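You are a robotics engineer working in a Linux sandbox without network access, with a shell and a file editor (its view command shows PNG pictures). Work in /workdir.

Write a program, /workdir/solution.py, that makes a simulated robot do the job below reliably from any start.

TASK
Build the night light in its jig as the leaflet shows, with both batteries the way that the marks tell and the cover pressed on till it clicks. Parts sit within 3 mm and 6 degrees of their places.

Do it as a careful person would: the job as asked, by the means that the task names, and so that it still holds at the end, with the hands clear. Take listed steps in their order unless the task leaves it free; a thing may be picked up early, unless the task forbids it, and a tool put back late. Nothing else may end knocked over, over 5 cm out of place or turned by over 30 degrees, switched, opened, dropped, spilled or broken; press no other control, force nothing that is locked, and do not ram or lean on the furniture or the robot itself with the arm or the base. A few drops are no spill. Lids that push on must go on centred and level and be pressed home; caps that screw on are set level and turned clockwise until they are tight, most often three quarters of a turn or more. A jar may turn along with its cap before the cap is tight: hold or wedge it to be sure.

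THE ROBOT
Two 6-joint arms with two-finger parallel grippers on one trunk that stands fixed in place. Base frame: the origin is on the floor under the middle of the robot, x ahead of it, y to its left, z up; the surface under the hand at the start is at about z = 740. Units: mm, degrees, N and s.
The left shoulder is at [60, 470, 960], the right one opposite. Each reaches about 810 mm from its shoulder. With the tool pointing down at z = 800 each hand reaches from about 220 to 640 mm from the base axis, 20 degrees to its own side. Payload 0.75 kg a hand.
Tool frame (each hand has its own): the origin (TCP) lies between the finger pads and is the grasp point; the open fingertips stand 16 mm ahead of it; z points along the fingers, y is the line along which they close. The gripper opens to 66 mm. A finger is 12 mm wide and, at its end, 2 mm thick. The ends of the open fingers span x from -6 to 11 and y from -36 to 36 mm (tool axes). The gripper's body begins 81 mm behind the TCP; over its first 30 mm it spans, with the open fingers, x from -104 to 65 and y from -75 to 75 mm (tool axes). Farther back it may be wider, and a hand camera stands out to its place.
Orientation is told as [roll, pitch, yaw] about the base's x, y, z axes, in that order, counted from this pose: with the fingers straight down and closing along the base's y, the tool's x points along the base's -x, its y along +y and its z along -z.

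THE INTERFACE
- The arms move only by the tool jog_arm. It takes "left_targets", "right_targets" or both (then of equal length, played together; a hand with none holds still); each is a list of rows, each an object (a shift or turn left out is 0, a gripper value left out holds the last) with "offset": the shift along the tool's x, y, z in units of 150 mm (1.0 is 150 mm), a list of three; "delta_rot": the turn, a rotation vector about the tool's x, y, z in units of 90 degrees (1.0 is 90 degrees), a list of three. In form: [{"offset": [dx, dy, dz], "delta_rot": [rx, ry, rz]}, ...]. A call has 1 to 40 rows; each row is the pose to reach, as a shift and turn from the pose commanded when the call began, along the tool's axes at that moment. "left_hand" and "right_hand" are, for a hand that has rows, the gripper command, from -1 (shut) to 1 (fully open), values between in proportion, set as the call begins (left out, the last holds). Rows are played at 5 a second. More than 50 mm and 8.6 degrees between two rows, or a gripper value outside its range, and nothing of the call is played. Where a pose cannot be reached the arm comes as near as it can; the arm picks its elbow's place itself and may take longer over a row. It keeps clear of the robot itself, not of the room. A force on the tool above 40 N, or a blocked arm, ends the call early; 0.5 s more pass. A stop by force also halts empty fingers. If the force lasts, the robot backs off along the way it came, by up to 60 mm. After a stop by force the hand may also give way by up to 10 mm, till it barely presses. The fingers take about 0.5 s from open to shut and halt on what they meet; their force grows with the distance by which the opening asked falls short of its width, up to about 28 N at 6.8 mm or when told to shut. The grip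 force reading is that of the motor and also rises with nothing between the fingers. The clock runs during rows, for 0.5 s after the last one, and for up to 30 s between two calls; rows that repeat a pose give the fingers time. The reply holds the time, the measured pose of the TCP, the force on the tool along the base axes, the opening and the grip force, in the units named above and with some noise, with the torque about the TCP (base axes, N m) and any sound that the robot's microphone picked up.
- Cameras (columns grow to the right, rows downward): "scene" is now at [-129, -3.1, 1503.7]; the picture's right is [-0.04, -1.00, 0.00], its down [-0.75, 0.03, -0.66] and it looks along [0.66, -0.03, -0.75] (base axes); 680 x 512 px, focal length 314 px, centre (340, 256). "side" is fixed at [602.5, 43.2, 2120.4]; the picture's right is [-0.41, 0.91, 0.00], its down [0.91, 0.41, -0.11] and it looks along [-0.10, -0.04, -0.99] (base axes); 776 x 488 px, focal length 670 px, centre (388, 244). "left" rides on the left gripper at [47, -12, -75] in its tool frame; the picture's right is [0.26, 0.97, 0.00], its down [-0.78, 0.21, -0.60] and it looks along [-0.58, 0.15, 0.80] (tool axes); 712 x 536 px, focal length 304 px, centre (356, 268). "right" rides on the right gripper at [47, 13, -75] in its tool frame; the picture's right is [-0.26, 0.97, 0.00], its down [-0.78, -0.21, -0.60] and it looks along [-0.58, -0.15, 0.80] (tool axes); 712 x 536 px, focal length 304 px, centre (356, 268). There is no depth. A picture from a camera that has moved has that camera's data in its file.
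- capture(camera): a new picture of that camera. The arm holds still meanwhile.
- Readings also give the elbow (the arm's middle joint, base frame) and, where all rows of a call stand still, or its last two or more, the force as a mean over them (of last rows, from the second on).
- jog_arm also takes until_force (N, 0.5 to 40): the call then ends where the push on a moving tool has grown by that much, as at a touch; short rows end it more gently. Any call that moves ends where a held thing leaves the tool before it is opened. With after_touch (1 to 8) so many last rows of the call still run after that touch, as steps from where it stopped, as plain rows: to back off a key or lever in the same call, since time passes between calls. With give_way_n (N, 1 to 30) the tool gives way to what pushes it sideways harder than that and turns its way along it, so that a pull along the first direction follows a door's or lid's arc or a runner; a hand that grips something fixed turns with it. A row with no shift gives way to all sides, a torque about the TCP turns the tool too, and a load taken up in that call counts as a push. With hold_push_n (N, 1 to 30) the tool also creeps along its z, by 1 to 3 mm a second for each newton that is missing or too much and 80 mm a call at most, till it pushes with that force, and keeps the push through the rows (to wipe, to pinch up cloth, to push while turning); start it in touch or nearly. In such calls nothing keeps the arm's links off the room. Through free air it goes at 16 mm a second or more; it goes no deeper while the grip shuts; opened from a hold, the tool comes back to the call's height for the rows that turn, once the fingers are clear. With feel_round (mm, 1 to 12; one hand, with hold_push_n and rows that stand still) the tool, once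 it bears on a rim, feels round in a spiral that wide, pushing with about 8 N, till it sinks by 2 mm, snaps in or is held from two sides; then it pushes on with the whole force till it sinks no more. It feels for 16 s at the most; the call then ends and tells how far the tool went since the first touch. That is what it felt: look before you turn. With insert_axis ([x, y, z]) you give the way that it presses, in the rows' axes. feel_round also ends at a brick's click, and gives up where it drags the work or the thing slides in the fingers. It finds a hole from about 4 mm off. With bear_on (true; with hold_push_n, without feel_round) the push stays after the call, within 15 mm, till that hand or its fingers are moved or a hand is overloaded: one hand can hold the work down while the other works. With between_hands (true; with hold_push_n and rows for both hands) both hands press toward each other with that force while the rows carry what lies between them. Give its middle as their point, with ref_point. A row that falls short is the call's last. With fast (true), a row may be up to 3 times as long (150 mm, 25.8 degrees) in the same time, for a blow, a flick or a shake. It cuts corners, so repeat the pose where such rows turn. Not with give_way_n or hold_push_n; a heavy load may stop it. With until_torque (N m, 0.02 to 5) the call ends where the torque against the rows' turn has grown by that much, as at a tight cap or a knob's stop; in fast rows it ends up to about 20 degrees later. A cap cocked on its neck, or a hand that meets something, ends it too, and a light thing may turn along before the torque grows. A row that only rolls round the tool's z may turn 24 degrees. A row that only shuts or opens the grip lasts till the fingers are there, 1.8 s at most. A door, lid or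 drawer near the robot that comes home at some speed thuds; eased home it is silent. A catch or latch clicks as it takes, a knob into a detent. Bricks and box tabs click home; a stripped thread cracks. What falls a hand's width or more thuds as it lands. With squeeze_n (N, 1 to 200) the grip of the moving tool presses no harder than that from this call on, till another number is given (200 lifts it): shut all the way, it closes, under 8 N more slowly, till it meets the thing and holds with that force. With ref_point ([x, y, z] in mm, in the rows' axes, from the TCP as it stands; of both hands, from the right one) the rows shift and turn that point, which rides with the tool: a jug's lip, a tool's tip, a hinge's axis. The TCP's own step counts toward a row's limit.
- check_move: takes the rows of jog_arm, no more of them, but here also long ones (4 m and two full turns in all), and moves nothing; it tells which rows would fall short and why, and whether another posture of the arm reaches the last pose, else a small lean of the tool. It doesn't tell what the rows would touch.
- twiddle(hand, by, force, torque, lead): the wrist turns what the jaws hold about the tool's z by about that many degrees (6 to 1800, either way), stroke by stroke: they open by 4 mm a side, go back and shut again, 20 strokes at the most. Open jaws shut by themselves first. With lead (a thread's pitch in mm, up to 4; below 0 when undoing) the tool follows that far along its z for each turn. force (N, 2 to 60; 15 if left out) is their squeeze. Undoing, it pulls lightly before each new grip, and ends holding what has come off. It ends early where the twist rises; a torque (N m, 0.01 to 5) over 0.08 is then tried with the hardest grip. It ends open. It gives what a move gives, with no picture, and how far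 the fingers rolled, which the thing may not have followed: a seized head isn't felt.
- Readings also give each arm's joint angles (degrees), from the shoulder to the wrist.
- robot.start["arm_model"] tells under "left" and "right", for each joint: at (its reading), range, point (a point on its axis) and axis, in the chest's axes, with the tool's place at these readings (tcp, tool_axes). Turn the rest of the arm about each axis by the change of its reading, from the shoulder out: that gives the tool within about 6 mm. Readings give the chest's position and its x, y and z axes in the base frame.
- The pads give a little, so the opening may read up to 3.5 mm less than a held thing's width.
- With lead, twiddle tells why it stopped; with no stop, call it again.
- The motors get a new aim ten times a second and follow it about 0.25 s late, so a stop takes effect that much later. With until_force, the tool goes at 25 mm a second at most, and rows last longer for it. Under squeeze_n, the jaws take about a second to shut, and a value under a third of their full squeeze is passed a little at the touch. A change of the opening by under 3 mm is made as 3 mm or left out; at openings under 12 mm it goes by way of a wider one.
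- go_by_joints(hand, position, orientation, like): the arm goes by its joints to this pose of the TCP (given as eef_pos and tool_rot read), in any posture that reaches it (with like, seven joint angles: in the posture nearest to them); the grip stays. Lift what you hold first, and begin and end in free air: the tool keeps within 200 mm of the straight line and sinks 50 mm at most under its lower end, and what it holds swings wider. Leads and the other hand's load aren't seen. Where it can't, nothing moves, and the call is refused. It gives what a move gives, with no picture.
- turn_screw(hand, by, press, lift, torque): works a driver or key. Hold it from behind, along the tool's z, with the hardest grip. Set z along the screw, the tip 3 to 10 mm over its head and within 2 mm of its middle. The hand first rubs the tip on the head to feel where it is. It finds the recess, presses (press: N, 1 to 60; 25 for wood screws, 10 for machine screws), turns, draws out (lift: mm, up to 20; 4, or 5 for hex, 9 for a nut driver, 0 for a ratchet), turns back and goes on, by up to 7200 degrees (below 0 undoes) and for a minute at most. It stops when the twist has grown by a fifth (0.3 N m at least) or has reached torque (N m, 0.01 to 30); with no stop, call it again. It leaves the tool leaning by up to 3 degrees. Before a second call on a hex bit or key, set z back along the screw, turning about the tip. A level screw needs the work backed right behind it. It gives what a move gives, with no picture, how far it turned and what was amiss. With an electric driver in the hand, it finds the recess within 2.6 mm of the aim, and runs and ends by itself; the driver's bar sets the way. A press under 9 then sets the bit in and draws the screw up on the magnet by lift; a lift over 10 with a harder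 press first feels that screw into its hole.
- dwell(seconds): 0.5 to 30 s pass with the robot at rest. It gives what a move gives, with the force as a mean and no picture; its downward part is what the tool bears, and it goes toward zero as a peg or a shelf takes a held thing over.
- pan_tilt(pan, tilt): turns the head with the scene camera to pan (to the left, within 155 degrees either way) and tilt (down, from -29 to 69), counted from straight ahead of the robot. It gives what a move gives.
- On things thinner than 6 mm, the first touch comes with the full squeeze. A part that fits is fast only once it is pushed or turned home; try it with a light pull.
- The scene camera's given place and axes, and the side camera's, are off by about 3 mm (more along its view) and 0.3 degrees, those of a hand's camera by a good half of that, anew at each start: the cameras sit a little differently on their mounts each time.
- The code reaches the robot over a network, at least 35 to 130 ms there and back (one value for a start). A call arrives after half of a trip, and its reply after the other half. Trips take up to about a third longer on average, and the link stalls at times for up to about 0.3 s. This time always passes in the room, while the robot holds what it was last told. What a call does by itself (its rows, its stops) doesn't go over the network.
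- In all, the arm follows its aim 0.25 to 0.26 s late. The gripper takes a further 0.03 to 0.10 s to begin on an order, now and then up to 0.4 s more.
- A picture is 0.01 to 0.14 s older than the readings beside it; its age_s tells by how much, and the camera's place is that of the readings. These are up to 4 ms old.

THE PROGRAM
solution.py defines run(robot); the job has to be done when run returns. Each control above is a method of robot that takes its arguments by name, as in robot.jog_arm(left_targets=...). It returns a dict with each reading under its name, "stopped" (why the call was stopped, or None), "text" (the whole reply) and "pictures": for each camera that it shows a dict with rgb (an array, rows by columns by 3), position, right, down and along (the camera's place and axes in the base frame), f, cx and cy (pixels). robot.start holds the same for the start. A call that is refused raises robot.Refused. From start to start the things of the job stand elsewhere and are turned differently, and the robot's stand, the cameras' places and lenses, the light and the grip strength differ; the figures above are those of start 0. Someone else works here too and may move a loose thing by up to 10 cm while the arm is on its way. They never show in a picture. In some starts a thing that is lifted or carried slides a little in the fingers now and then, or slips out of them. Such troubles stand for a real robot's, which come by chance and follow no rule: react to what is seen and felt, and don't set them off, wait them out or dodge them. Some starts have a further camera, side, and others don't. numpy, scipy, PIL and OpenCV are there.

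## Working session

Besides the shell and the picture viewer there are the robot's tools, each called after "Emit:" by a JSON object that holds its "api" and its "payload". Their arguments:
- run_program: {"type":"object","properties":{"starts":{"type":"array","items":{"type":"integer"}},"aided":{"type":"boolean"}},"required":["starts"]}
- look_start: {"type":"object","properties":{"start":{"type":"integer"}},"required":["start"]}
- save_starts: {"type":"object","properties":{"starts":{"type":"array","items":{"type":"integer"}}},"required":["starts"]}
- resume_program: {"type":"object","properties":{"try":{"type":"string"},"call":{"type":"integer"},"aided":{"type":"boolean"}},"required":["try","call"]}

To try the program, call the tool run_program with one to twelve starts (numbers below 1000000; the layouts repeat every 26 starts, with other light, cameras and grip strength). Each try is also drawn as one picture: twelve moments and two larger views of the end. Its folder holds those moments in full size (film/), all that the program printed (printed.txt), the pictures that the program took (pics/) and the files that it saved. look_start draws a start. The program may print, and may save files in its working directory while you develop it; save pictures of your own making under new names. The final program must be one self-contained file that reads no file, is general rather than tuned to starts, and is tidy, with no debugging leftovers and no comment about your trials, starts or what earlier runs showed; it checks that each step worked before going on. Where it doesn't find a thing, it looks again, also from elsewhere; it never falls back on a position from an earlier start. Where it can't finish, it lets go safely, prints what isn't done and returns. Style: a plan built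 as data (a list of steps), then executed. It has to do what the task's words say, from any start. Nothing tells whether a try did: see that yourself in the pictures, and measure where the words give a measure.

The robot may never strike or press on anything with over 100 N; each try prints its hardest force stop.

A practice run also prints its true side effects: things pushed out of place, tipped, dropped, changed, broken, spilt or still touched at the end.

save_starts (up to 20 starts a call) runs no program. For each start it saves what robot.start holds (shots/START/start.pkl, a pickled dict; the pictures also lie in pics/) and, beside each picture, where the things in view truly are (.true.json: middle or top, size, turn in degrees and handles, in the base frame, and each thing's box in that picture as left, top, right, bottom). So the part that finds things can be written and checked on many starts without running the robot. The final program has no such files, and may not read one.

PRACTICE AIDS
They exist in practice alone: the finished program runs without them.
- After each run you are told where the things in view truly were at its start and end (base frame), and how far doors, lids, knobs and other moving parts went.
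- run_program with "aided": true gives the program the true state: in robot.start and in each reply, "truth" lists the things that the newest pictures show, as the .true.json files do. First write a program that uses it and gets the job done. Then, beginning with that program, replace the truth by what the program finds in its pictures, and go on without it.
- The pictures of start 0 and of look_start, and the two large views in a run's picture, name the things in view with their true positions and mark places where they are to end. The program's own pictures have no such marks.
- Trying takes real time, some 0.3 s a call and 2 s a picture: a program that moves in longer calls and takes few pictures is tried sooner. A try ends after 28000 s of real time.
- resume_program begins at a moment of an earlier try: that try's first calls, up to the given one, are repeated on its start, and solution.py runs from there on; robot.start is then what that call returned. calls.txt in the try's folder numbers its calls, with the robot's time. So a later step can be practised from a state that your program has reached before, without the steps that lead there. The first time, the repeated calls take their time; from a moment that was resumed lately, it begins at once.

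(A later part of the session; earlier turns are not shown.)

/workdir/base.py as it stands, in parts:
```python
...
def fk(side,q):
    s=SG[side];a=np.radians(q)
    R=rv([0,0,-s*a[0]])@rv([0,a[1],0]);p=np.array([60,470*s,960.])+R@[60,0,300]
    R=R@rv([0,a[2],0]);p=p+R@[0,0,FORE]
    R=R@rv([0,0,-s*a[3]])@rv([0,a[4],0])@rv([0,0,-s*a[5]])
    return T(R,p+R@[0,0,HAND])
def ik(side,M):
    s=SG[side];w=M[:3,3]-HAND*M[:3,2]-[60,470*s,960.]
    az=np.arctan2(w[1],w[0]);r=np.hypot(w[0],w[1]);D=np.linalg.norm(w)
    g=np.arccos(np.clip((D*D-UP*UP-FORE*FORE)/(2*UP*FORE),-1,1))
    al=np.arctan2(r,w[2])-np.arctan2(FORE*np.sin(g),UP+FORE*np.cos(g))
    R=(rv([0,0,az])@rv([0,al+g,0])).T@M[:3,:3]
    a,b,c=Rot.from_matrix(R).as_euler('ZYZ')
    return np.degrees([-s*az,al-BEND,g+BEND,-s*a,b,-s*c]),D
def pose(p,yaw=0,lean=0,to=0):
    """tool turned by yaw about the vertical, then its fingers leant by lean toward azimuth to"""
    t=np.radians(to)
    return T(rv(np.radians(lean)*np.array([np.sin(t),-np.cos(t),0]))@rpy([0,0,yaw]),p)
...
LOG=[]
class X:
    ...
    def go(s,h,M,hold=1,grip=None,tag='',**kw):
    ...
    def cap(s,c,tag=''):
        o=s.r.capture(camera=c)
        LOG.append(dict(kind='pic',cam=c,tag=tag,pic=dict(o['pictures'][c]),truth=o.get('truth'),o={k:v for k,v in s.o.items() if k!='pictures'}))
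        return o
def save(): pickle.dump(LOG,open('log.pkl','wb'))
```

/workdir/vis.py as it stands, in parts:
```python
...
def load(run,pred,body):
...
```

View /workdir/start0/pics/000_scene.png

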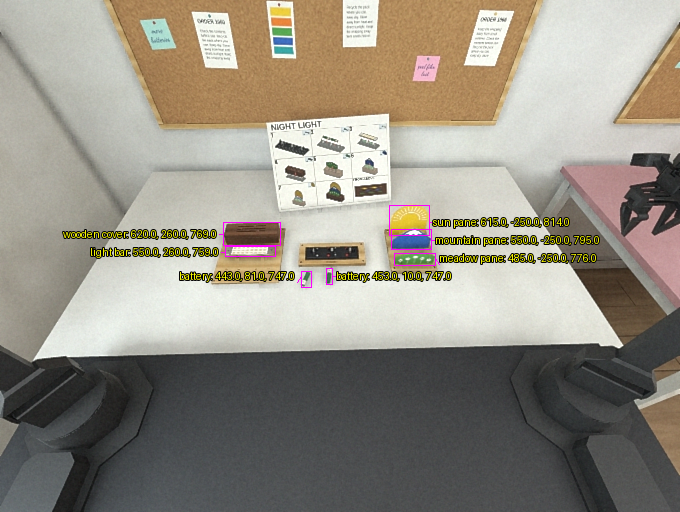

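```bash
cd /workdir && cat m_jig.py m_parts.py m_rack.py m_err.py; ls v; python -c "
import pickle
s=pickle.load(open('shots/0/start.pkl','rb'))
print({k:v for k,v in s.items() if k not in('pictures','text')})
print(s['text'])
import json;print(json.load(open('shots/0/pics/000_scene.true.json')))
"
```

```text
from vis import *
par=dict(L=210,W=92,H=12,PL=171,PW=57,zb=12,zp=16,mx1=11,mx2=45,my=15,pl=7,pw=1.8,ml=6,mw=3.4,cx=57,cw=5,cl=14,ch=26,px=67,pr=5.5,ph=33,nr=2.2,nh=41)
def jig(p,ob=None):
    L,W,H,PL,PW=[p[k] for k in('L','W','H','PL','PW')]
    S=[box(0,s*(W+PW)/4,L,(W-PW)/2,0,H,'wood') for s in(-1,1)]+[box(s*(L+PL)/4,0,(L-PL)/2,PW,0,H,'wood') for s in(-1,1)]
    S+=[box(0,0,PL,PW,4,p['zb'],'black'),box(0,0,158,44,4,p['zp'],'black')]
    for s in(-1,1):
        for x in(p['mx2'],-p['mx1']): S+=[mark(x,s*p['my'],p['pl'],p['pw'],p['zp'],'red'),mark(x,s*p['my'],p['pw'],p['pl'],p['zp'],'red')]
        for x in(-p['mx2'],p['mx1']): S+=[mark(x,s*p['my'],p['ml'],p['mw'],p['zp'],'white')]
        S+=[prism(circle(s*p['px'],0,p['pr']),2,15,p['ph'],'black'),prism(circle(s*p['px'],0,p['nr']),2,15,p['nh'],'black')]
    for x in(-p['cx'],0,p['cx']): S+=[box(x,0,p['cw'],p['cl'],15,p['ch'],'metal',False)]
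    return S
def Jp(x,y): return frame([x,y,740],turn([0,0,-90]))
obs=load('004_start3',lambda e:e['tag'].startswith('jig'),Jp(540,-100))+load('005_start23',lambda e:e['tag'].startswith('jl'),Jp(540,0))
others=lambda o:[o['fing'],(TABLE,o['pose'])]
if __name__=='__main__':
    for o in obs:
        o['pose']=o['guess0']
        f=Fit(o['view'],jig(par),o['guess0'],others(o),carry(inv(o['body'])@o['tool'],np.diag([6,6,6,3,3,3.])**2),(40,30,20,12,8));o['pose']=f.pose
    free=[k for k in par if k not in('PL','H','cx','cw','cl','ch','nh','ph')]
    par=bundle(jig,par,free,obs,others,3,(8,6));par=bundle(jig,par,free,obs,others,3,(3,2))
    for o in obs:
        true=o['body']@inv(o['pose'])@inv(o['mount'])
        print(o['e']['tag'],np.round(true[:3,3]-o['tool'][:3,3],1),np.round(Rotation.from_matrix(true[:3,:3]@o['tool'][:3,:3].T).as_rotvec(degrees=True),1),o['e']['o'][o['e']['cam']+'_joint angles'])
    pickle.dump((par,[o['pose'] for o in obs]),open('jig.pkl','wb'))
    mont([overlay(o['view'],[(jig(par),o['pose']),o['fing']],2,fits=[o['fit']])[::-1,::-1][450:,400:] for o in (obs[4],obs[8])],'v/m.png',1)
from vis import *
def bar(p,o=None):
    S=[box(0,0,p['L'],p['W'],0,p['H'],'metal'),mark(0,0,p['fl'],p['fw'],p['H'],'white')]
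    S+=[mark((i-3.5)*p['dx'],j*p['dy'],p['ll'],p['lw'],p['H']+.03,'led') for i in range(8) for j in(-1,0,1)]
    S+=[prism(circle(s*p['hx'],0,p['hr']),2,p['H']-.02,p['H']+.02,'slot') for s in(-1,1)]
    return S
pb=dict(L=152,W=36,H=7,fl=112,fw=34,dx=14,dy=11,ll=8,lw=6,hx=68,hr=2.6)
def cover(p,o=None):
    return [box(0,0,p['L'],p['W'],0,p['H'],'brown')]+[mark(0,j*p['dy'],p['sl'],p['sw'],p['H'],'slot') for j in(-1,0,1)]
pc=dict(L=170,W=56,H=42.5,dy=12,sl=92,sw=4.2)
def cell(p,o=None):
    return [prism(circle(0,0,p['r'],24),0,-p['a'],p['m'],'cell'),prism(circle(0,0,p['r'],24),0,p['m'],p['b'],'white')]
pe=dict(r=7,a=25,m=9,b=24)
if __name__=='__main__':
    ob=load2('004_start3',lambda e:e['tag'] in['tray%d'%i for i in range(9)],P_(550,160,756,-90))
    oth=lambda o:[o['fing'],([box(10,-20,200,230,-16,-8,'wood')],o['pose']),([box(0,0,900,900,-30,-16,'table')],o['pose'])]
    coarse(ob,bar,pb,oth);fr=[k for k in pb if k not in('L','H')]
    pb=bundle(bar,pb,fr,ob,oth,3,(8,5));pb=bundle(bar,pb,fr,ob,oth,3,(3,2))
    ims=[rect(ob[8],[0,0,7],X,Y,(-90,90),(-25,25),8),rect(ob[3],[0,-18,0],X,Z,(-90,90),(-14,12),8)]
    oc=load2('005_start23',lambda e:e['tag'].startswith('cov'),P_(326,59,740,171))
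    oth=lambda o:[o['fing'],(TABLE,o['pose'])]
    coarse(oc,cover,pc,oth);fr=[k for k in pc if k not in('L',)]
    pc=bundle(cover,pc,fr,oc,oth,3,(8,5));pc=bundle(cover,pc,fr,oc,oth,3,(3,2))
    ims+=[rect(oc[2],[0,0,pc['H']],X,Y,(-90,90),(-31,31),8,.5,1.3),rect(oc[5],[0,-28,0],X,Z,(-90,90),(-4,46),8,.5,1.5)]
    oe=load2('005_start23',lambda e:e['tag'] in('bat0','bat1'),P_(608,252,755,88))
    for o in oe: o['pose']=Fit(o['view'],cell(pe),o['guess0'],[o['fing'],([box(0,0,200,200,-17,-7,'wood')],o['pose'])],np.diag([5,5,.1,.1,.1,3])**2,(20,10,5,3)).pose
    ims+=[np.hstack([rect(o,[0,0,0],X,Y,(-45,45),(-14,14),8) for o in oe])]
    cv2.imwrite('v/m.png',np.vstack(ims))
from vis import *
from m_parts import bar as bar0,pb,cell,pe
def arc(w,side,top,n=12):
    h=top-side;R=(w*w+h*h)/(2*h);a=np.linspace(-1,1,n+1)*np.arctan2(w,R-h)
    return np.c_[R*np.sin(a),top-R+R*np.cos(a)]
def outline(p,k):
    if k==0: top=np.c_[np.linspace(-60,60,11),p['s0']+(p['t0']-p['s0'])*(1-np.linspace(-1,1,11)**2)]
    if k==1: top=np.array([[-60,p['s1']],[-p['w1'],p['u1']],[0,p['t1']],[p['w1'],p['u1']],[60,p['s1']]])
    if k==2: top=arc(60,p['t2']-60,p['t2'],24)
    return np.vstack([[[60,0],[-60,0]],top])*[p['w']/60,1]
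def rack(p,o=None):
    S=[box(0,0,p['L'],p['W'],0,p['H'],'wood')]
    for k,c in enumerate(('green','blue','yellow')): S.append(prism(outline(p,k)+[0,p['H']],1,(k-1)*65-1.5,(k-1)*65+1.5,c))
    return S
pr=dict(L=140,W=180,H=20,s0=30,t0=46,s1=45,w1=15,u1=78,t1=84,t2=122,w=60)
ob=load2('005_start23',lambda e:e['tag'] in['rack%d'%i for i in range(9)],P_(550,-250,740,-90))
oth=lambda o:[o['fing'],(TABLE,o['pose'])]
coarse(ob,rack,pr,oth);fr=[k for k in pr]
pr=bundle(rack,pr,fr,ob,oth,3,(12,8));pr=bundle(rack,pr,fr,ob,oth,3,(3,2))
ims=[rect(ob[2],[0,-66.5,20],X,Z,(-75,75),(-5,52),5),rect(ob[1],[0,-1.5,20],X,Z,(-75,75),(30,87),5),rect(ob[4],[0,-1.5,20],X,Z,(-75,75),(0,90),5),rect(ob[5],[0,63.5,20],X,Z,(-75,75),(0,125),5)]
def bar(p,o=None):
    S=[box(0,0,p['L'],p['W'],0,p['H'],'metal'),mark(0,0,p['fl'],p['fw'],p['H'],'white')]
    S+=[mark((i-3.5)*p['dx']+p['ox'],j*p['dy']+p['oy'],p['ll'],p['lw'],p['H']+.03,'led') for i in range(8) for j in(-1,0,1)]
    S+=[prism(circle(s*p['hx'],0,p['hr']),2,p['H']-.02,p['H']+.02,'slot') for s in(-1,1)]
    S+=[box(p['tx'],p['ty'],p['tl'],p['tw'],-16,-8,'wood')]
    return S
pb=dict(pb,ox=-.5,oy=0,dx=13.75,fw=32.4,tx=0,ty=0,tl=200,tw=230)
o2=load2('004_start3',lambda e:e['tag'] in['tray%d'%i for i in range(9)],P_(550,160,756,-90))
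oth2=lambda o:[o['fing'],([box(0,0,900,900,-30,-16,'table')],o['pose'])]
coarse(o2,bar,pb,oth2);fr=[k for k in pb if k not in('L','H')]
pb=bundle(bar,pb,fr,o2,oth2,3,(8,5));pb=bundle(bar,pb,fr,o2,oth2,3,(3,2))
ims+=[rect(o2[0],[0,0,-8],X,Y,(-105,105),(-120,-30),3.5)]
mont([np.vstack(ims[:3]),np.vstack([ims[3][:,:735],ims[4]])],'v/m.png',2)
from m_jig import *
import base
par,poses=pickle.load(open('jig.pkl','rb'))
for o,p in zip(obs,poses): o['pose']=p
for h in('right','left'):
    O=[o for o in obs if o['e']['cam']==h and o['e']['tag'] not in('jig7','jig8')]
    Q=[np.delete(o['e']['o'][h+'_joint angles'],2) for o in O];Tt=[o['body']@inv(o['pose'])@inv(o['mount']) for o in O]
    def res(x,n):
        return np.concatenate([to_twist(inv(frame(x[6:9])@base.fk(h,q+x[:6])@frame(x[9:12]))@t)*[1,1,1,3,3,3] for q,t in zip(Q,Tt)]+[x[:6]/10,x[6:9]/n,x[9:12]/n])
    for n in(0.01,3):
        r=least_squares(res,np.zeros(12),args=(n,));print(h,n,np.round(r.x,2),np.round(r.fun[:-12].reshape(-1,6).std(0)/[1,1,1,3,3,3],2))
def rect(o,org,u,v,ur,vr,s,g=0.5):
    U,V=np.meshgrid(np.arange(*ur,1/s),np.arange(vr[1],vr[0],-1/s))
    P=np.array(org)+U[...,None]*u+V[...,None]*v
    im=o['view'].colours(o['view'].project(apply(o['pose'],P)))
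    im=np.ascontiguousarray((255*np.clip(im*1.3,0,1)**g).astype(np.uint8)[:,:,::-1])
    for a in range(int(np.ceil(ur[0]/5)*5),int(ur[1]),5):
        x=int((a-ur[0])*s);cv2.line(im,(x,0),(x,im.shape[0]),(0,255,255) if a%10==0 else(0,160,160),1) if a%10==0 else None;cv2.putText(im,str(a),(x+2,12),0,.4,(0,0,255))
    for a in range(int(np.ceil(vr[0]/5)*5),int(vr[1]),5):
        y=int((vr[1]-a)*s);cv2.line(im,(0,y),(im.shape[1],y),(0,255,255),1) if a%10==0 else None;cv2.putText(im,str(a),(0,y),0,.4,(0,0,255))
    return im
if __name__=='__main__':
    mont([rect(obs[18],[0,0,18],X,Y,(-90,90),(-31,31),9),rect(obs[4],[0,0,18],X,Y,(-90,90),(-31,31),9),rect(obs[8],[0,0,0],X,Z,(-90,90),(10,46),9)],'v/m.png',1)
a.png
b.png
m.png
side0.png
side12.png
side18.png
side24.png
side6.png
{'stopped': None, 't': 0.0, 'left_eef_pos': [291.2, 748.4, 1012.6], 'left_tool_rot': [-1.2, 1.1, 0.1], 'left_ft_force': [-1.0, 0.1, 0.4], 'left_torque': [0.02, 0.01, -0.02], 'left_finger_gap': 66.0, 'left_finger_force': 0.0, 'left_joint angles': [-50.3, 2.2, 0.0, 96.5, -0.2, 83.0, -50.1], 'left_elbow': [105.8, 525.0, 1256.9], 'right_eef_pos': [355.0, -680.2, 1022.7], 'right_tool_rot': [1.0, 1.4, -0.2], 'right_ft_force': [-0.4, -0.7, 0.0], 'right_torque': [-0.01, 0.04, 0.01], 'right_finger_gap': 66.0, 'right_finger_force': 0.1, 'right_joint angles': [-35.5, 2.1, 0.0, 94.7, 0.0, 85.0, -35.3], 'right_elbow': [116.9, -511.1, 1258.0], 'chest position': [0.2, 0.1, 960.1], 'chest axes': [[1.0, -0.0002, 0.0], [0.0002, 1.0, 0.0], [0.0, 0.0, 1.0]], 'head pan, tilt': [-2.3, 48.8], 'arm_model': {'left': {'at': [-50.26, 2.2, 0.0, 96.47, -0.15, 82.98, -50.12], 'range': [[-175.0, 175.0], [-104.0, 70.0], [0.0, 0.0], [2.0, 178.0], [-175.0, 175.0], [-105.0, 126.0], [-175.0, 175.0]], 'point': [[60.0, 470.0, -48.0], [60.0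, 470.0, 0.0], [60.0, 470.0, 0.0], [105.4, 524.6, 297.5], [231.8, 676.7, 267.3], [295.0, 752.7, 252.2], [292.9, 750.5, 147.5]], 'axis': [[0.0, 0.0, -1.0], [-0.769, 0.6393, 0.0], [0.0, 0.0, 0.0], [-0.769, 0.6393, 0.0], [-0.632, -0.7602, 0.1508], [-0.7687, 0.6396, 0.0026], [0.0204, 0.0205, 0.9996]], 'slides': [False, False, False, False, False, False, False], 'tcp': [291.0, 748.6, 52.6], 'tool_axes': [[-0.9998, -0.0028, 0.0197], [-0.0032, 0.9998, -0.0204], [-0.0196, -0.0205, -0.9996]]}, 'right': {'at': [-35.46, 2.07, 0.0, 94.66, 0.0, 84.99, -35.28], 'range': [[-175.0, 175.0], [-104.0, 70.0], [0.0, 0.0], [2.0, 178.0], [-175.0, 175.0], [-105.0, 126.0], [-175.0, 175.0]], 'point': [[60.0, -470.0, -48.1], [60.0, -470.0, 0.0], [60.0, -470.0, 0.0], [117.3, -510.8, 297.7], [279.1, -626.1, 274.2], [360.0, -683.7, 262.5], [357.4, -681.9, 157.8]], 'axis': [[0.0, 0.0, 1.0], [0.5802, 0.8145, 0.0], [0.0, 0.0, 0.0], [0.5802, 0.8145, 0.0], [0.8089, -0.5762, -0.1172], [0.5802, 0.8145, 0.0], [-0.0245, 0.0175, -0.9995]], 'slides': [False, False, False, False, False, False, False], 'tcp': [355.1, -680.2, 62.8], 'tool_axes': [[-0.9997, 0.0039, 0.0238], [0.0043, 0.9998, 0.0174], [-0.0237, 0.0175, -0.9996]]}}}
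t: 0.0
left_eef_pos: [291.2, 748.4, 1012.6]
left_tool_rot: [-1.2, 1.1, 0.1]
left_ft_force: [-1.0, 0.1, 0.4]
left_torque: [0.02, 0.01, -0.02]
left_finger_gap: 66.0
left_finger_force: 0.0
left_joint angles: [-50.3, 2.2, 0.0, 96.5, -0.2, 83.0, -50.1]
left_elbow: [105.8, 525.0, 1256.9]
right_eef_pos: [355.0, -680.2, 1022.7]
right_tool_rot: [1.0, 1.4, -0.2]
right_ft_force: [-0.4, -0.7, 0.0]
right_torque: [-0.01, 0.04, 0.01]
right_finger_gap: 66.0
right_finger_force: 0.1
right_joint angles: [-35.5, 2.1, 0.0, 94.7, 0.0, 85.0, -35.3]
right_elbow: [116.9, -511.1, 1258.0]
chest position: [0.2, 0.1, 960.1]
chest axes: [[1.0, -0.0002, 0.0], [0.0002, 1.0, 0.0], [0.0, 0.0, 1.0]]
head pan, tilt: [-2.3, 48.8]
{'time_s': 0.0, 'things': [{'name': 'light bar', 'centre': [550.0, 260.0, 759.0], 'size': [152.0, 36.0, 7.0], 'yaw': -90.0, 'tilt': 0, 'foot_top_z': [756.0, 763.0], 'box': [225, 246, 275, 256]}, {'name': 'meadow pane', 'centre': [485.0, -250.0, 776.0], 'size': [120.0, 3.0, 60.0], 'yaw': -90.0, 'tilt': 0, 'foot_top_z': [746.0, 806.0], 'box': [394, 253, 435, 265]}, {'name': 'mountain pane', 'centre': [550.0, -250.0, 795.0], 'size': [120.0, 3.0, 98.0], 'yaw': -90.0, 'tilt': 0, 'foot_top_z': [746.0, 844.0], 'box': [391, 229, 431, 249]}, {'name': 'sun pane', 'centre': [615.0, -250.0, 814.0], 'size': [120.0, 3.0, 136.0], 'yaw': -90.0, 'tilt': 0, 'foot_top_z': [746.0, 882.0], 'box': [389, 205, 429, 235]}, {'name': 'battery', 'centre': [443.0, 81.0, 747.0], 'size': [50.0, 14.0, 14.0], 'yaw': 162.0, 'tilt': 0, 'foot_top_z': [740.0, 754.0], 'box': [301, 271, 311, 287]}, {'name': 'battery', 'centre': [453.0, 10.0, 747.0], 'size': [50.0, 14.0, 14.0], 'yaw': -8.0, 'tilt': 0, 'foot_top_z': [740.0, 754.0], 'box': [326, 268, 332, 284]}, {'name': 'wooden cover', 'centre': [620.0, 260.0, 769.0], 'size':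 [170.0, 56.0, 43.0], 'yaw': -89.0, 'tilt': 0, 'foot_top_z': [748.0, 790.0], 'box': [223, 222, 280, 245]}]}
```

View /workdir/v/side0.png

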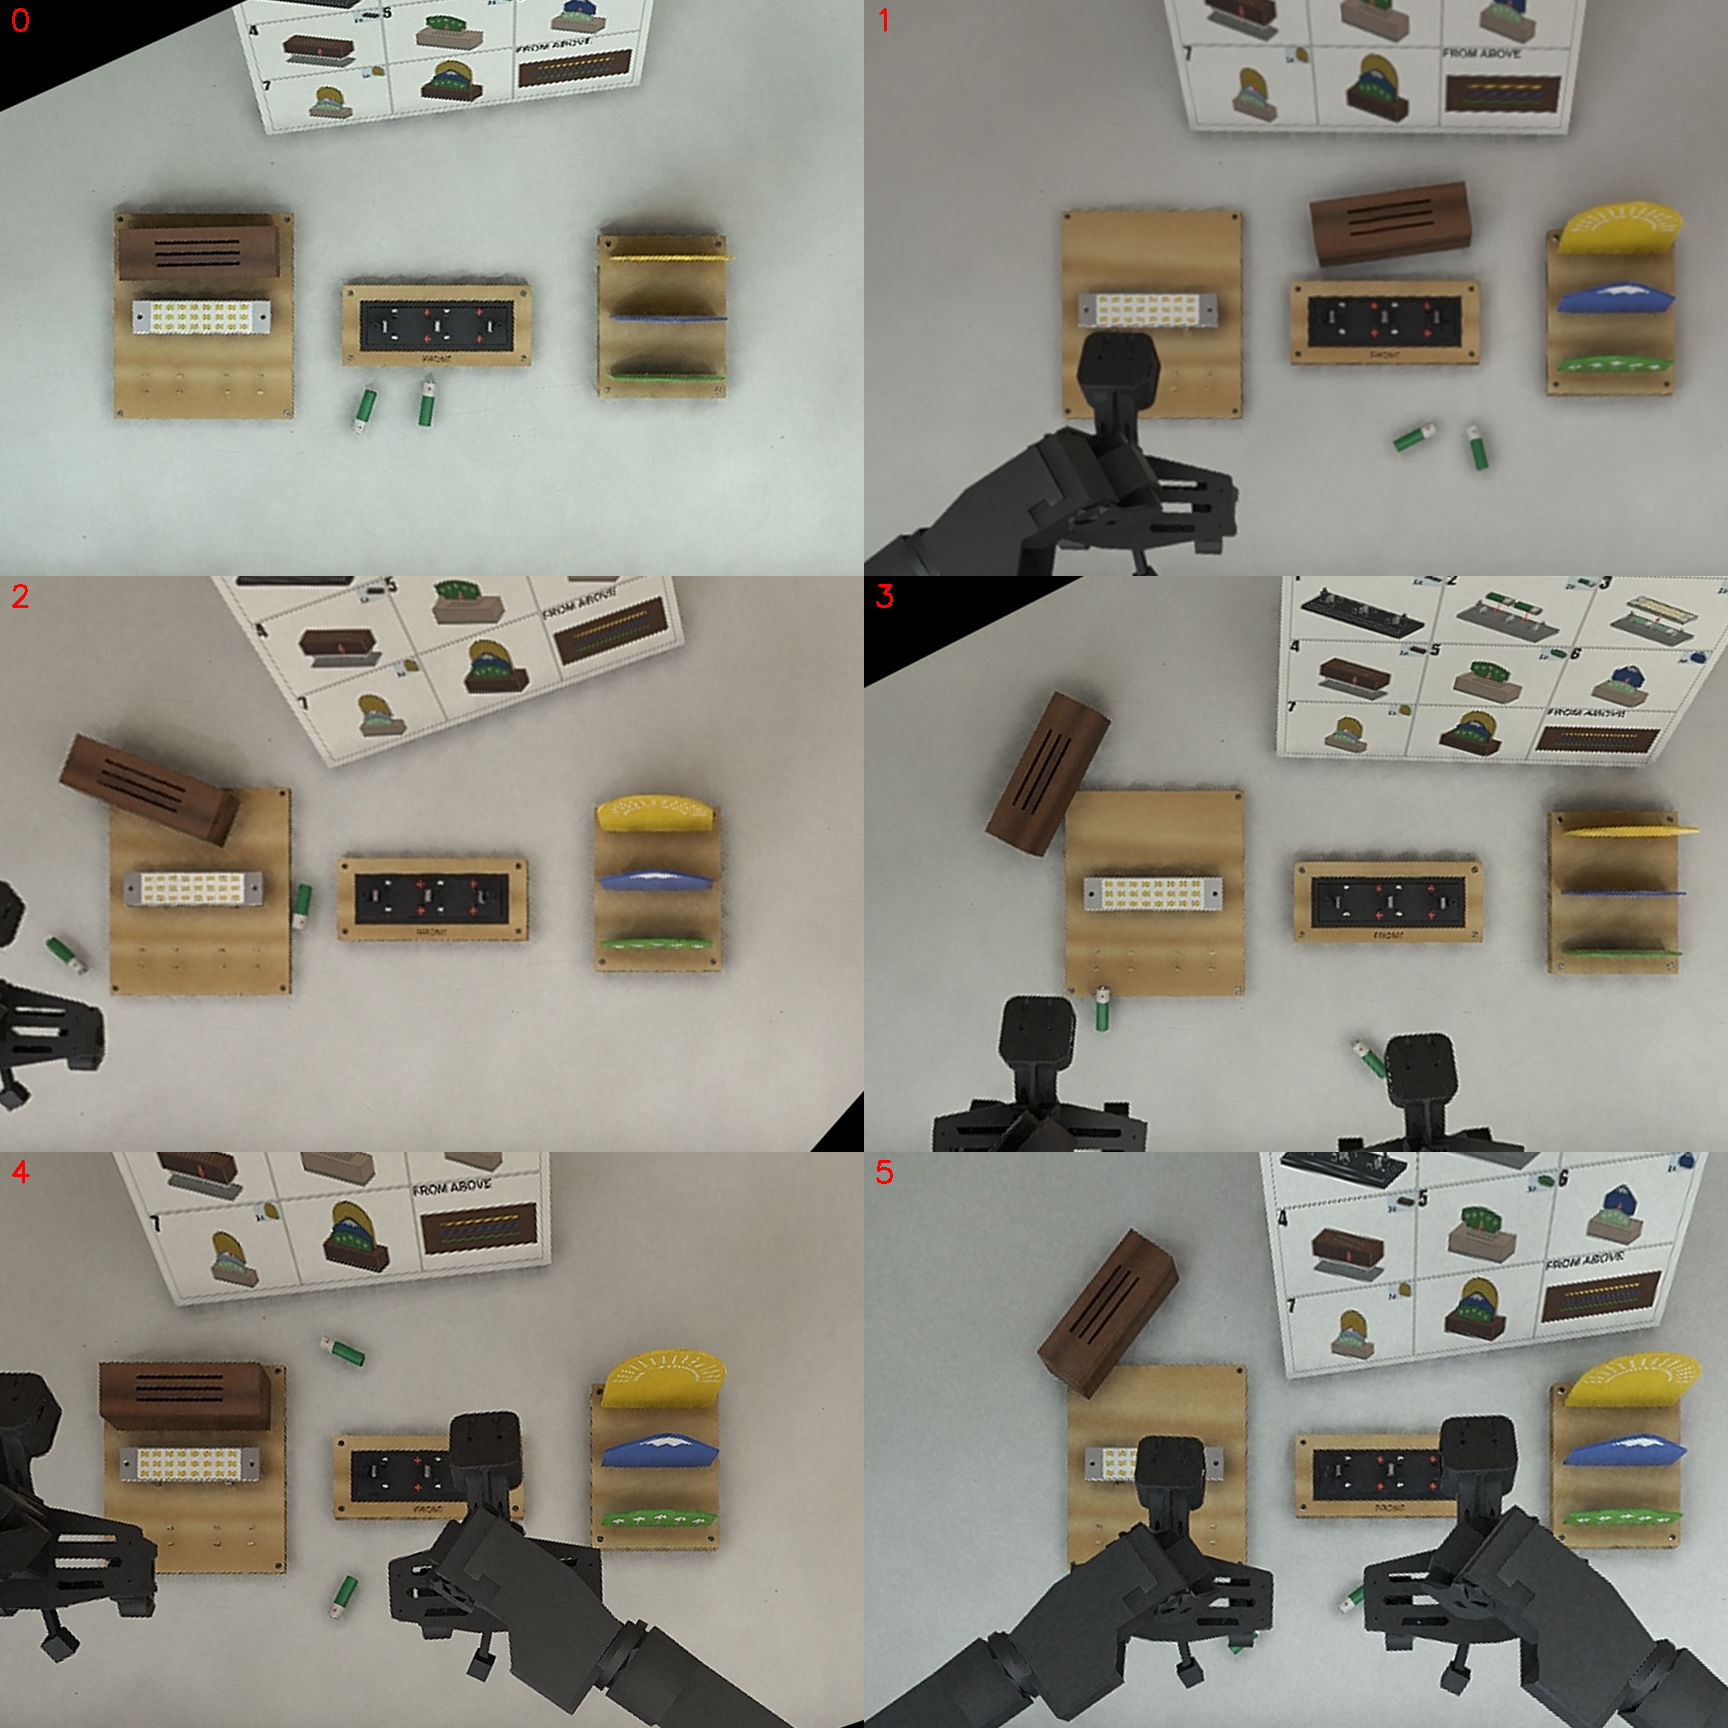

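```bash
cd /workdir && cat > ex4.py <<'EOF'
def run(robot):
    x=X(robot);h='right'
    def step(q,hold=1,tag=''):
        M=fk(h,q);E=np.linalg.inv(x.cmd[h])@M
        row={'offset':list(E[:3,3]/150),'delta_rot':list(Rot.from_matrix(E[:3,:3]).as_rotvec(degrees=True)/90)}
        x.o=o=robot.jog_arm(right_targets=[row]*hold);x.cmd[h]=M
        LOG.append(dict(kind='move',h=h,cmd=M,q=np.array(q),tag=tag,o={k:v for k,v in o.items() if k!='pictures'}))
    def dwell(s,q):
        x.o=o=robot.dwell(seconds=s)
        LOG.append(dict(kind='move',h=h,cmd=x.cmd[h],q=np.array(q),tag='dwell',o={k:v for k,v in o.items() if k!='pictures'}))
    t0=time.time()
    x.go(h,pose([480,-100,960],-90,40,90));x.cap(h,'f0');x.cap(h,'f1')
    M=pose([530,-40,850],-90,40,90);x.go(h,M);q0,D=ik(h,M);print(D,q0)
    x.cap(h,'a');dwell(1,q0);dwell(3,q0);dwell(10,q0);x.cap(h,'b')
    A=np.array([.7,1.6,1.8,1.6,1.6,1.6])*[1,1,-1,1,1,1]
    seq=list(range(1,9))+list(range(7,-9,-1))+list(range(-7,9))
    t1=time.time()
    for i,k in enumerate(seq):
        step(q0+A*k/8,1,'s%d'%k)
        if i%4==3: x.cap(h,'s%d'%k)
    print('time',time.time()-t1)
    q=q0+A
    dwell(3,q)
    for i in range(8): q=q+A/40;step(q,1,'fine')
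    x.cap(h,'fine')
    for k in(-1,1,-2,2,-4,4,0):
        step(q0+A*k/3,2,'big');x.cap(h,'big')
    t1=time.time()
    for i in range(5): step(q0,10,'hold')
    print('time 5x10 rows',time.time()-t1)
    print(robot.check_move(right_targets=[{'offset':[0,0,0]}]))
    print(x.o['text'])
    x.go(h,pose([480,-100,960],-90,40,90))
    print('total',time.time()-t0)
    save()
EOF
cat base.py ex4.py > solution.py
python - <<'EOF'
import pickle,numpy as np,base
for i in range(26):
    s=pickle.load(open(f'shots/{i}/start.pkl','rb'))
    e=[]
    for h in('left','right'):
        q=np.delete(s[h+'_joint angles'],2);e+=list(np.round(base.fk(h,q)[:3,3]-s[h+'_eef_pos'],1))
    print(i,s['chest position'],s['arm_model']['left']['point'][1],s['head pan, tilt'],np.round(s['left_eef_pos']),np.round(s['right_eef_pos']),np.abs(e).max(), s['left_finger_gap'])
EOF
```

```text
0 [0.2, 0.1, 960.1] [60.0, 470.0, 0.0] [-2.3, 48.8] [ 291.  748. 1013.] [ 355. -680. 1023.] 0.6 66.0
1 [-0.0, -0.1, 960.2] [60.0, 470.0, 0.0] [-5.3, 46.6] [ 281.   70. 1077.] [ 273. -763. 1020.] 0.6 65.9
2 [0.0, -0.0, 960.0] [60.0, 470.0, 0.0] [4.2, 41.4] [365. 266. 996.] [ 363. -671. 1071.] 0.7 66.1
3 [0.0, 0.1, 960.0] [60.0, 470.0, 0.0] [-7.1, 51.8] [ 367.  199. 1025.] [ 341.  -85. 1006.] 0.6 65.9
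4 [0.1, -0.1, 960.2] [60.0, 470.0, 0.0] [8.0, 59.3] [ 352.  228. 1042.] [ 341.  -87. 1005.] 0.6 66.0
5 [-0.0, 0.1, 960.0] [60.0, 470.0, 0.0] [-9.1, 54.0] [341.  91. 985.] [ 329. -128. 1048.] 0.7 66.0
6 [-0.1, -0.0, 960.0] [60.0, 470.0, 0.0] [-0.9, 54.6] [ 398.  267. 1048.] [ 354. -682. 1023.] 0.7 66.1
7 [-0.1, -0.0, 960.0] [60.0, 470.0, 0.0] [0.4, 58.7] [ 343.   84. 1032.] [ 429. -259. 1015.] 0.4 65.9
8 [0.0, 0.1, 960.0] [60.0, 470.0, 0.0] [11.3, 57.9] [ 316.  158. 1038.] [ 393. -136.  954.] 0.6 65.9
9 [-0.1, -0.0, 960.1] [60.0, 470.0, 0.0] [-0.6, 41.3] [ 402.  300. 1004.] [ 284.  -46. 1051.] 0.6 66.0
10 [0.2, -0.1, 959.9] [60.0, 470.0, 0.0] [9.1, 54.3] [420. 280. 996.] [ 278.  -75. 1070.] 0.5 66.1
11 [0.1, -0.0, 960.0] [60.0, 470.0, 0.0] [-2.3, 54.9] [ 362.  209. 1014.] [346. -65. 975.] 0.6 66.0
12 [0.0, 0.0, 960.1] [60.0, 470.0, 0.0] [-16.1, 54.7] [366. 200. 999.] [ 324. -140. 1020.] 0.7 66.0
13 [-0.0, 0.0, 960.0] [60.0, 470.0, 0.0] [-4.0, 48.1] [ 418.  284. 1033.] [ 373. -653. 1042.] 0.5 65.9
14 [0.0, 0.0, 960.0] [60.0, 470.0, 0.0] [4.3, 55.1] [ 310.  172. 1077.] [ 327. -717. 1076.] 0.6 66.0
15 [0.0, 0.0, 960.0] [60.0, 470.0, 0.0] [9.1, 60.1] [ 277.   83. 1072.] [ 316. -728. 1053.] 0.6 66.0
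16 [-0.3, 0.1, 959.9] [60.0, 470.0, 0.0] [7.8, 59.6] [434. 338. 983.] [ 363. -669. 1048.] 0.6 66.0
17 [0.0, -0.1, 960.2] [60.0, 470.0, 0.0] [-2.6, 58.1] [ 324.  142. 1029.] [ 320. -720.  982.] 0.5 66.0
18 [0.1, 0.1, 960.2] [60.0, 470.0, 0.0] [-5.2, 44.0] [ 370.  196. 1014.] [ 327. -133. 1048.] 0.5 66.1
19 [-0.0, -0.1, 959.9] [60.0, 470.0, 0.0] [-4.0, 45.0] [ 328.  715. 1046.] [ 324. -720. 1071.] 0.6 66.0
20 [0.0, -0.0, 960.1] [60.0, 470.0, 0.0] [-1.3, 54.0] [ 349.   51. 1002.] [ 349. -229. 1077.] 0.7 66.0
21 [-0.0, 0.1, 959.9] [60.0, 470.0, 0.0] [6.8, 42.3] [ 346.  235. 1080.] [ 274.  -92. 1066.] 0.5 66.0
22 [0.0, -0.1, 960.0] [60.0, 470.0, 0.0] [2.5, 52.3] [ 409.  234. 1013.] [ 352. -683.  992.] 0.8 66.0
23 [-0.0, -0.1, 959.9] [60.0, 470.0, 0.0] [6.3, 53.4] [ 312.  168. 1044.] [ 350. -687. 1023.] 0.5 66.0
24 [0.2, 0.0, 960.2] [60.0, 470.0, 0.0] [-11.4, 46.8] [ 406.  261. 1010.] [ 346.  -61. 1004.] 0.8 66.0
25 [0.0, 0.2, 959.9] [60.0, 470.0, 0.0] [-3.7, 42.8] [ 370.  195. 1010.] [ 343.  -84. 1003.] 0.5 66.0
```

Emit:
{"api": "run_program", "payload": {"starts": [0,9], "aided": true}}

```text
start 0: the program ran to its end; ended at 92 s after 90 calls; force stops 0; side effects: none; picture: runs/006_start0/film.png
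truly, at the start (base frame, mm): light bar middle [550.0, 260.0, 759.0], turned -90.0 degrees; meadow pane middle [485.0, -250.0, 776.0], turned -90.0 degrees; mountain pane middle [550.0, -250.0, 795.0], turned -90.0 degrees; sun pane middle [615.0, -250.0, 814.0], turned -90.0 degrees; battery middle [443.0, 81.0, 747.0], turned 162.0 degrees; battery middle [453.0, 10.0, 747.0], turned -8.0 degrees; wooden cover middle [620.0, 260.0, 769.0], turned -89.0 degrees
truly, at the end (base frame, mm): light bar middle [550.0, 260.0, 759.0], turned -90.0 degrees; meadow pane middle [485.0, -250.0, 776.0], turned -90.0 degrees; mountain pane middle [550.0, -250.0, 795.0], turned -90.0 degrees; sun pane middle [615.0, -250.0, 814.0], turned -90.0 degrees; battery middle [443.0, 81.0, 747.0], turned 162.0 degrees; battery middle [453.0, 10.0, 747.0], turned -8.0 degrees; wooden cover middle [620.0, 260.0, 769.0], turned -89.0 degrees; night light chassis middle [540.0, 0.0, 764.0], turned -90.0 degrees; leaflet middle [876.0, -5.0, 873.0], turned -82.0 degrees
560.1170090018917 [ 32.69142497  52.09435418  56.16354031  41.16462077  55.27082567
 103.4771833 ]
time 44.56350588798523
time 5x10 rows 14.539758443832397
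{'stopped': None, 'text': 'every row is in reach', 'every row is in reach': '', 'truth': [{'name': 'light bar', 'centre': [550.0, 260.0, 759.0], 'size': [152.0, 36.0, 7.0], 'yaw': -90.0, 'tilt': 0, 'foot_top_z': [756.0, 763.0]}, {'name': 'meadow pane', 'centre': [485.0, -250.0, 776.0], 'size': [120.0, 3.0, 60.0], 'yaw': -90.0, 'tilt': 0, 'foot_top_z': [746.0, 806.0]}, {'name': 'mountain pane', 'centre': [550.0, -250.0, 795.0], 'size': [120.0, 3.0, 98.0], 'yaw': -90.0, 'tilt': 0, 'foot_top_z': [746.0, 844.0]}, {'name': 'sun pane', 'centre': [615.0, -250.0, 814.0], 'size': [120.0, 3.0, 136.0], 'yaw': -90.0, 'tilt': 0, 'foot_top_z': [746.0, 882.0]}, {'name': 'battery', 'centre': [443.0, 81.0, 747.0], 'size': [50.0, 14.0, 14.0], 'yaw': 162.0, 'tilt': 0, 'foot_top_z': [740.0, 754.0]}, {'name': 'battery', 'centre': [453.0, 10.0, 747.0], 'size': [50.0, 14.0, 14.0], 'yaw': -8.0, 'tilt': 0, 'foot_top_z': [740.0, 754.0]}, {'name': 'wooden cover', 'centre': [620.0, 260.0, 769.0], 'size': [170.0, 56.0, 43.0], 'yaw': -89.0, 'tilt': 0, 'foot_top_z': [748.0, 790.0]}, {'name': 'night light chassis', 'centre': [540.0, 0.0, 764.0], 'size': [170.0, 56.0, 36.0], 'yaw': -90.0, 'tilt': 0, 'foot_top_z': [746.0, 782.0]}, {'name': 'leaflet', 'centre': [876.0, -5.0, 873.0], 'size': [420.0, 193.0, 265.0], 'yaw': -82.0, 'tilt': 0, 'foot_top_z': [740.0, 1005.0]}], 'pictures': {}}
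t: 90.3
left_eef_pos: [291.0, 747.9, 1012.7]
left_tool_rot: [-1.1, 1.4, 0.1]
left_ft_force: [0.5, -0.6, -0.6]
left_mean force: [-0.05, -0.03, 0.04]
left_torque: [-0.03, -0.04, -0.01]
left_finger_gap: 66.0
left_finger_force: 0.0
left_joint angles: [-50.1, 2.2, 0.0, 96.5, -0.4, 83.1, -50.0]
left_elbow: [105.8, 524.0, 1257.1]
right_eef_pos: [528.5, -45.8, 826.3]
right_tool_rot: [-1.7, 37.8, -91.2]
right_ft_force: [9.4, 5.7, -4.5]
right_mean force: [9.73, 6.14, -3.41]
right_torque: [0.03, 0.14, -0.07]
right_finger_gap: 66.0
right_finger_force: 0.1
right_joint angles: [32.6, 54.3, 0.0, 55.8, 39.7, 55.3, 104.2]
right_elbow: [294.0, -320.0, 1086.9]
right joints allow a turn about the tool's z of: [70.0, -280.0]
chest position: [0.2, 0.1, 960.1]
chest axes: [[1.0, 0.0, 0.0], [0.0, 1.0, 0.0], [0.0, 0.0, 1.0]]
head pan, tilt: [-2.3, 48.8]
total 115.32389545440674

start 9: the program ran to its end; ended at 92 s after 90 calls; force stops 0; side effects: none; picture: runs/006_start9/film.png
truly, at the start (base frame, mm): light bar middle [550.0, 260.0, 759.0], turned -90.0 degrees; meadow pane middle [485.0, -250.0, 776.0], turned -90.0 degrees; mountain pane middle [550.0, -250.0, 795.0], turned -90.0 degrees; sun pane middle [615.0, -250.0, 814.0], turned -90.0 degrees; battery middle [422.0, 299.0, 752.0], turned -12.0 degrees; battery middle [449.0, -38.0, 747.0], turned 36.0 degrees; wooden cover middle [666.0, 341.0, 766.0], turned 100.0 degrees; night light chassis middle [540.0, 0.0, 764.0], turned -90.0 degrees
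truly, at the end (base frame, mm): light bar middle [550.0, 260.0, 759.0], turned -90.0 degrees; meadow pane middle [485.0, -250.0, 776.0], turned -90.0 degrees; mountain pane middle [550.0, -250.0, 795.0], turned -90.0 degrees; sun pane middle [615.0, -250.0, 814.0], turned -90.0 degrees; battery middle [422.0, 299.0, 752.0], turned -12.0 degrees; battery middle [449.0, -38.0, 747.0], turned 36.0 degrees; wooden cover middle [666.0, 341.0, 766.0], turned 100.0 degrees; night light chassis middle [540.0, 0.0, 764.0], turned -90.0 degrees; leaflet middle [796.0, -3.0, 873.0], turned -98.0 degrees
560.1170090018917 [ 32.69142497  52.09435418  56.16354031  41.16462077  55.27082567
 103.4771833 ]
time 45.0393431186676
time 5x10 rows 14.159479856491089
{'stopped': None, 'text': 'every row is in reach', 'every row is in reach': '', 'truth': [{'name': 'light bar', 'centre': [550.0, 260.0, 759.0], 'size': [152.0, 36.0, 7.0], 'yaw': -90.0, 'tilt': 0, 'foot_top_z': [756.0, 763.0]}, {'name': 'meadow pane', 'centre': [485.0, -250.0, 776.0], 'size': [120.0, 3.0, 60.0], 'yaw': -90.0, 'tilt': 0, 'foot_top_z': [746.0, 806.0]}, {'name': 'mountain pane', 'centre': [550.0, -250.0, 795.0], 'size': [120.0, 3.0, 98.0], 'yaw': -90.0, 'tilt': 0, 'foot_top_z': [746.0, 844.0]}, {'name': 'sun pane', 'centre': [615.0, -250.0, 814.0], 'size': [120.0, 3.0, 136.0], 'yaw': -90.0, 'tilt': 0, 'foot_top_z': [746.0, 882.0]}, {'name': 'battery', 'centre': [422.0, 299.0, 752.0], 'size': [50.0, 14.0, 14.0], 'yaw': -12.0, 'tilt': 19, 'foot_top_z': [738.0, 766.0]}, {'name': 'battery', 'centre': [449.0, -38.0, 747.0], 'size': [50.0, 14.0, 14.0], 'yaw': 36.0, 'tilt': 0, 'foot_top_z': [740.0, 754.0]}, {'name': 'wooden cover', 'centre': [666.0, 341.0, 766.0], 'size': [170.0, 56.0, 43.0], 'yaw': 100.0, 'tilt': 8, 'foot_top_z':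 [740.0, 793.0]}, {'name': 'night light chassis', 'centre': [540.0, 0.0, 764.0], 'size': [170.0, 56.0, 36.0], 'yaw': -90.0, 'tilt': 0, 'foot_top_z': [746.0, 782.0]}, {'name': 'leaflet', 'centre': [796.0, -3.0, 873.0], 'size': [420.0, 193.0, 265.0], 'yaw': -98.0, 'tilt': 0, 'foot_top_z': [740.0, 1005.0]}], 'pictures': {}}
t: 89.8
left_eef_pos: [402.5, 299.5, 1003.3]
left_tool_rot: [0.6, 1.1, -0.2]
left_ft_force: [0.1, -0.2, -0.1]
left_mean force: [-0.19, -0.05, -0.09]
left_torque: [-0.03, 0.01, 0.03]
left_finger_gap: 66.0
left_finger_force: 0.0
left_joint angles: [26.4, 6.1, 0.0, 93.3, 0.0, 81.9, 26.2]
left_elbow: [141.9, 429.0, 1252.2]
right_eef_pos: [525.5, -37.5, 838.8]
right_tool_rot: [-1.9, 39.7, -91.2]
right_ft_force: [6.0, 4.4, -3.6]
right_mean force: [9.38, 6.22, -2.57]
right_torque: [0.03, 0.04, -0.08]
right_finger_gap: 66.0
right_finger_force: 0.2
right_joint angles: [33.0, 53.5, 0.0, 55.7, 41.6, 55.6, 103.8]
right_elbow: [291.9, -319.3, 1090.8]
right joints allow a turn about the tool's z of: [70.0, -270.0]
chest position: [-0.1, -0.0, 960.1]
chest axes: [[1.0, 0.0, 0.0], [0.0, 1.0, 0.0], [0.0, 0.0, 1.0]]
head pan, tilt: [-0.6, 41.3]
total 111.40407085418701
```

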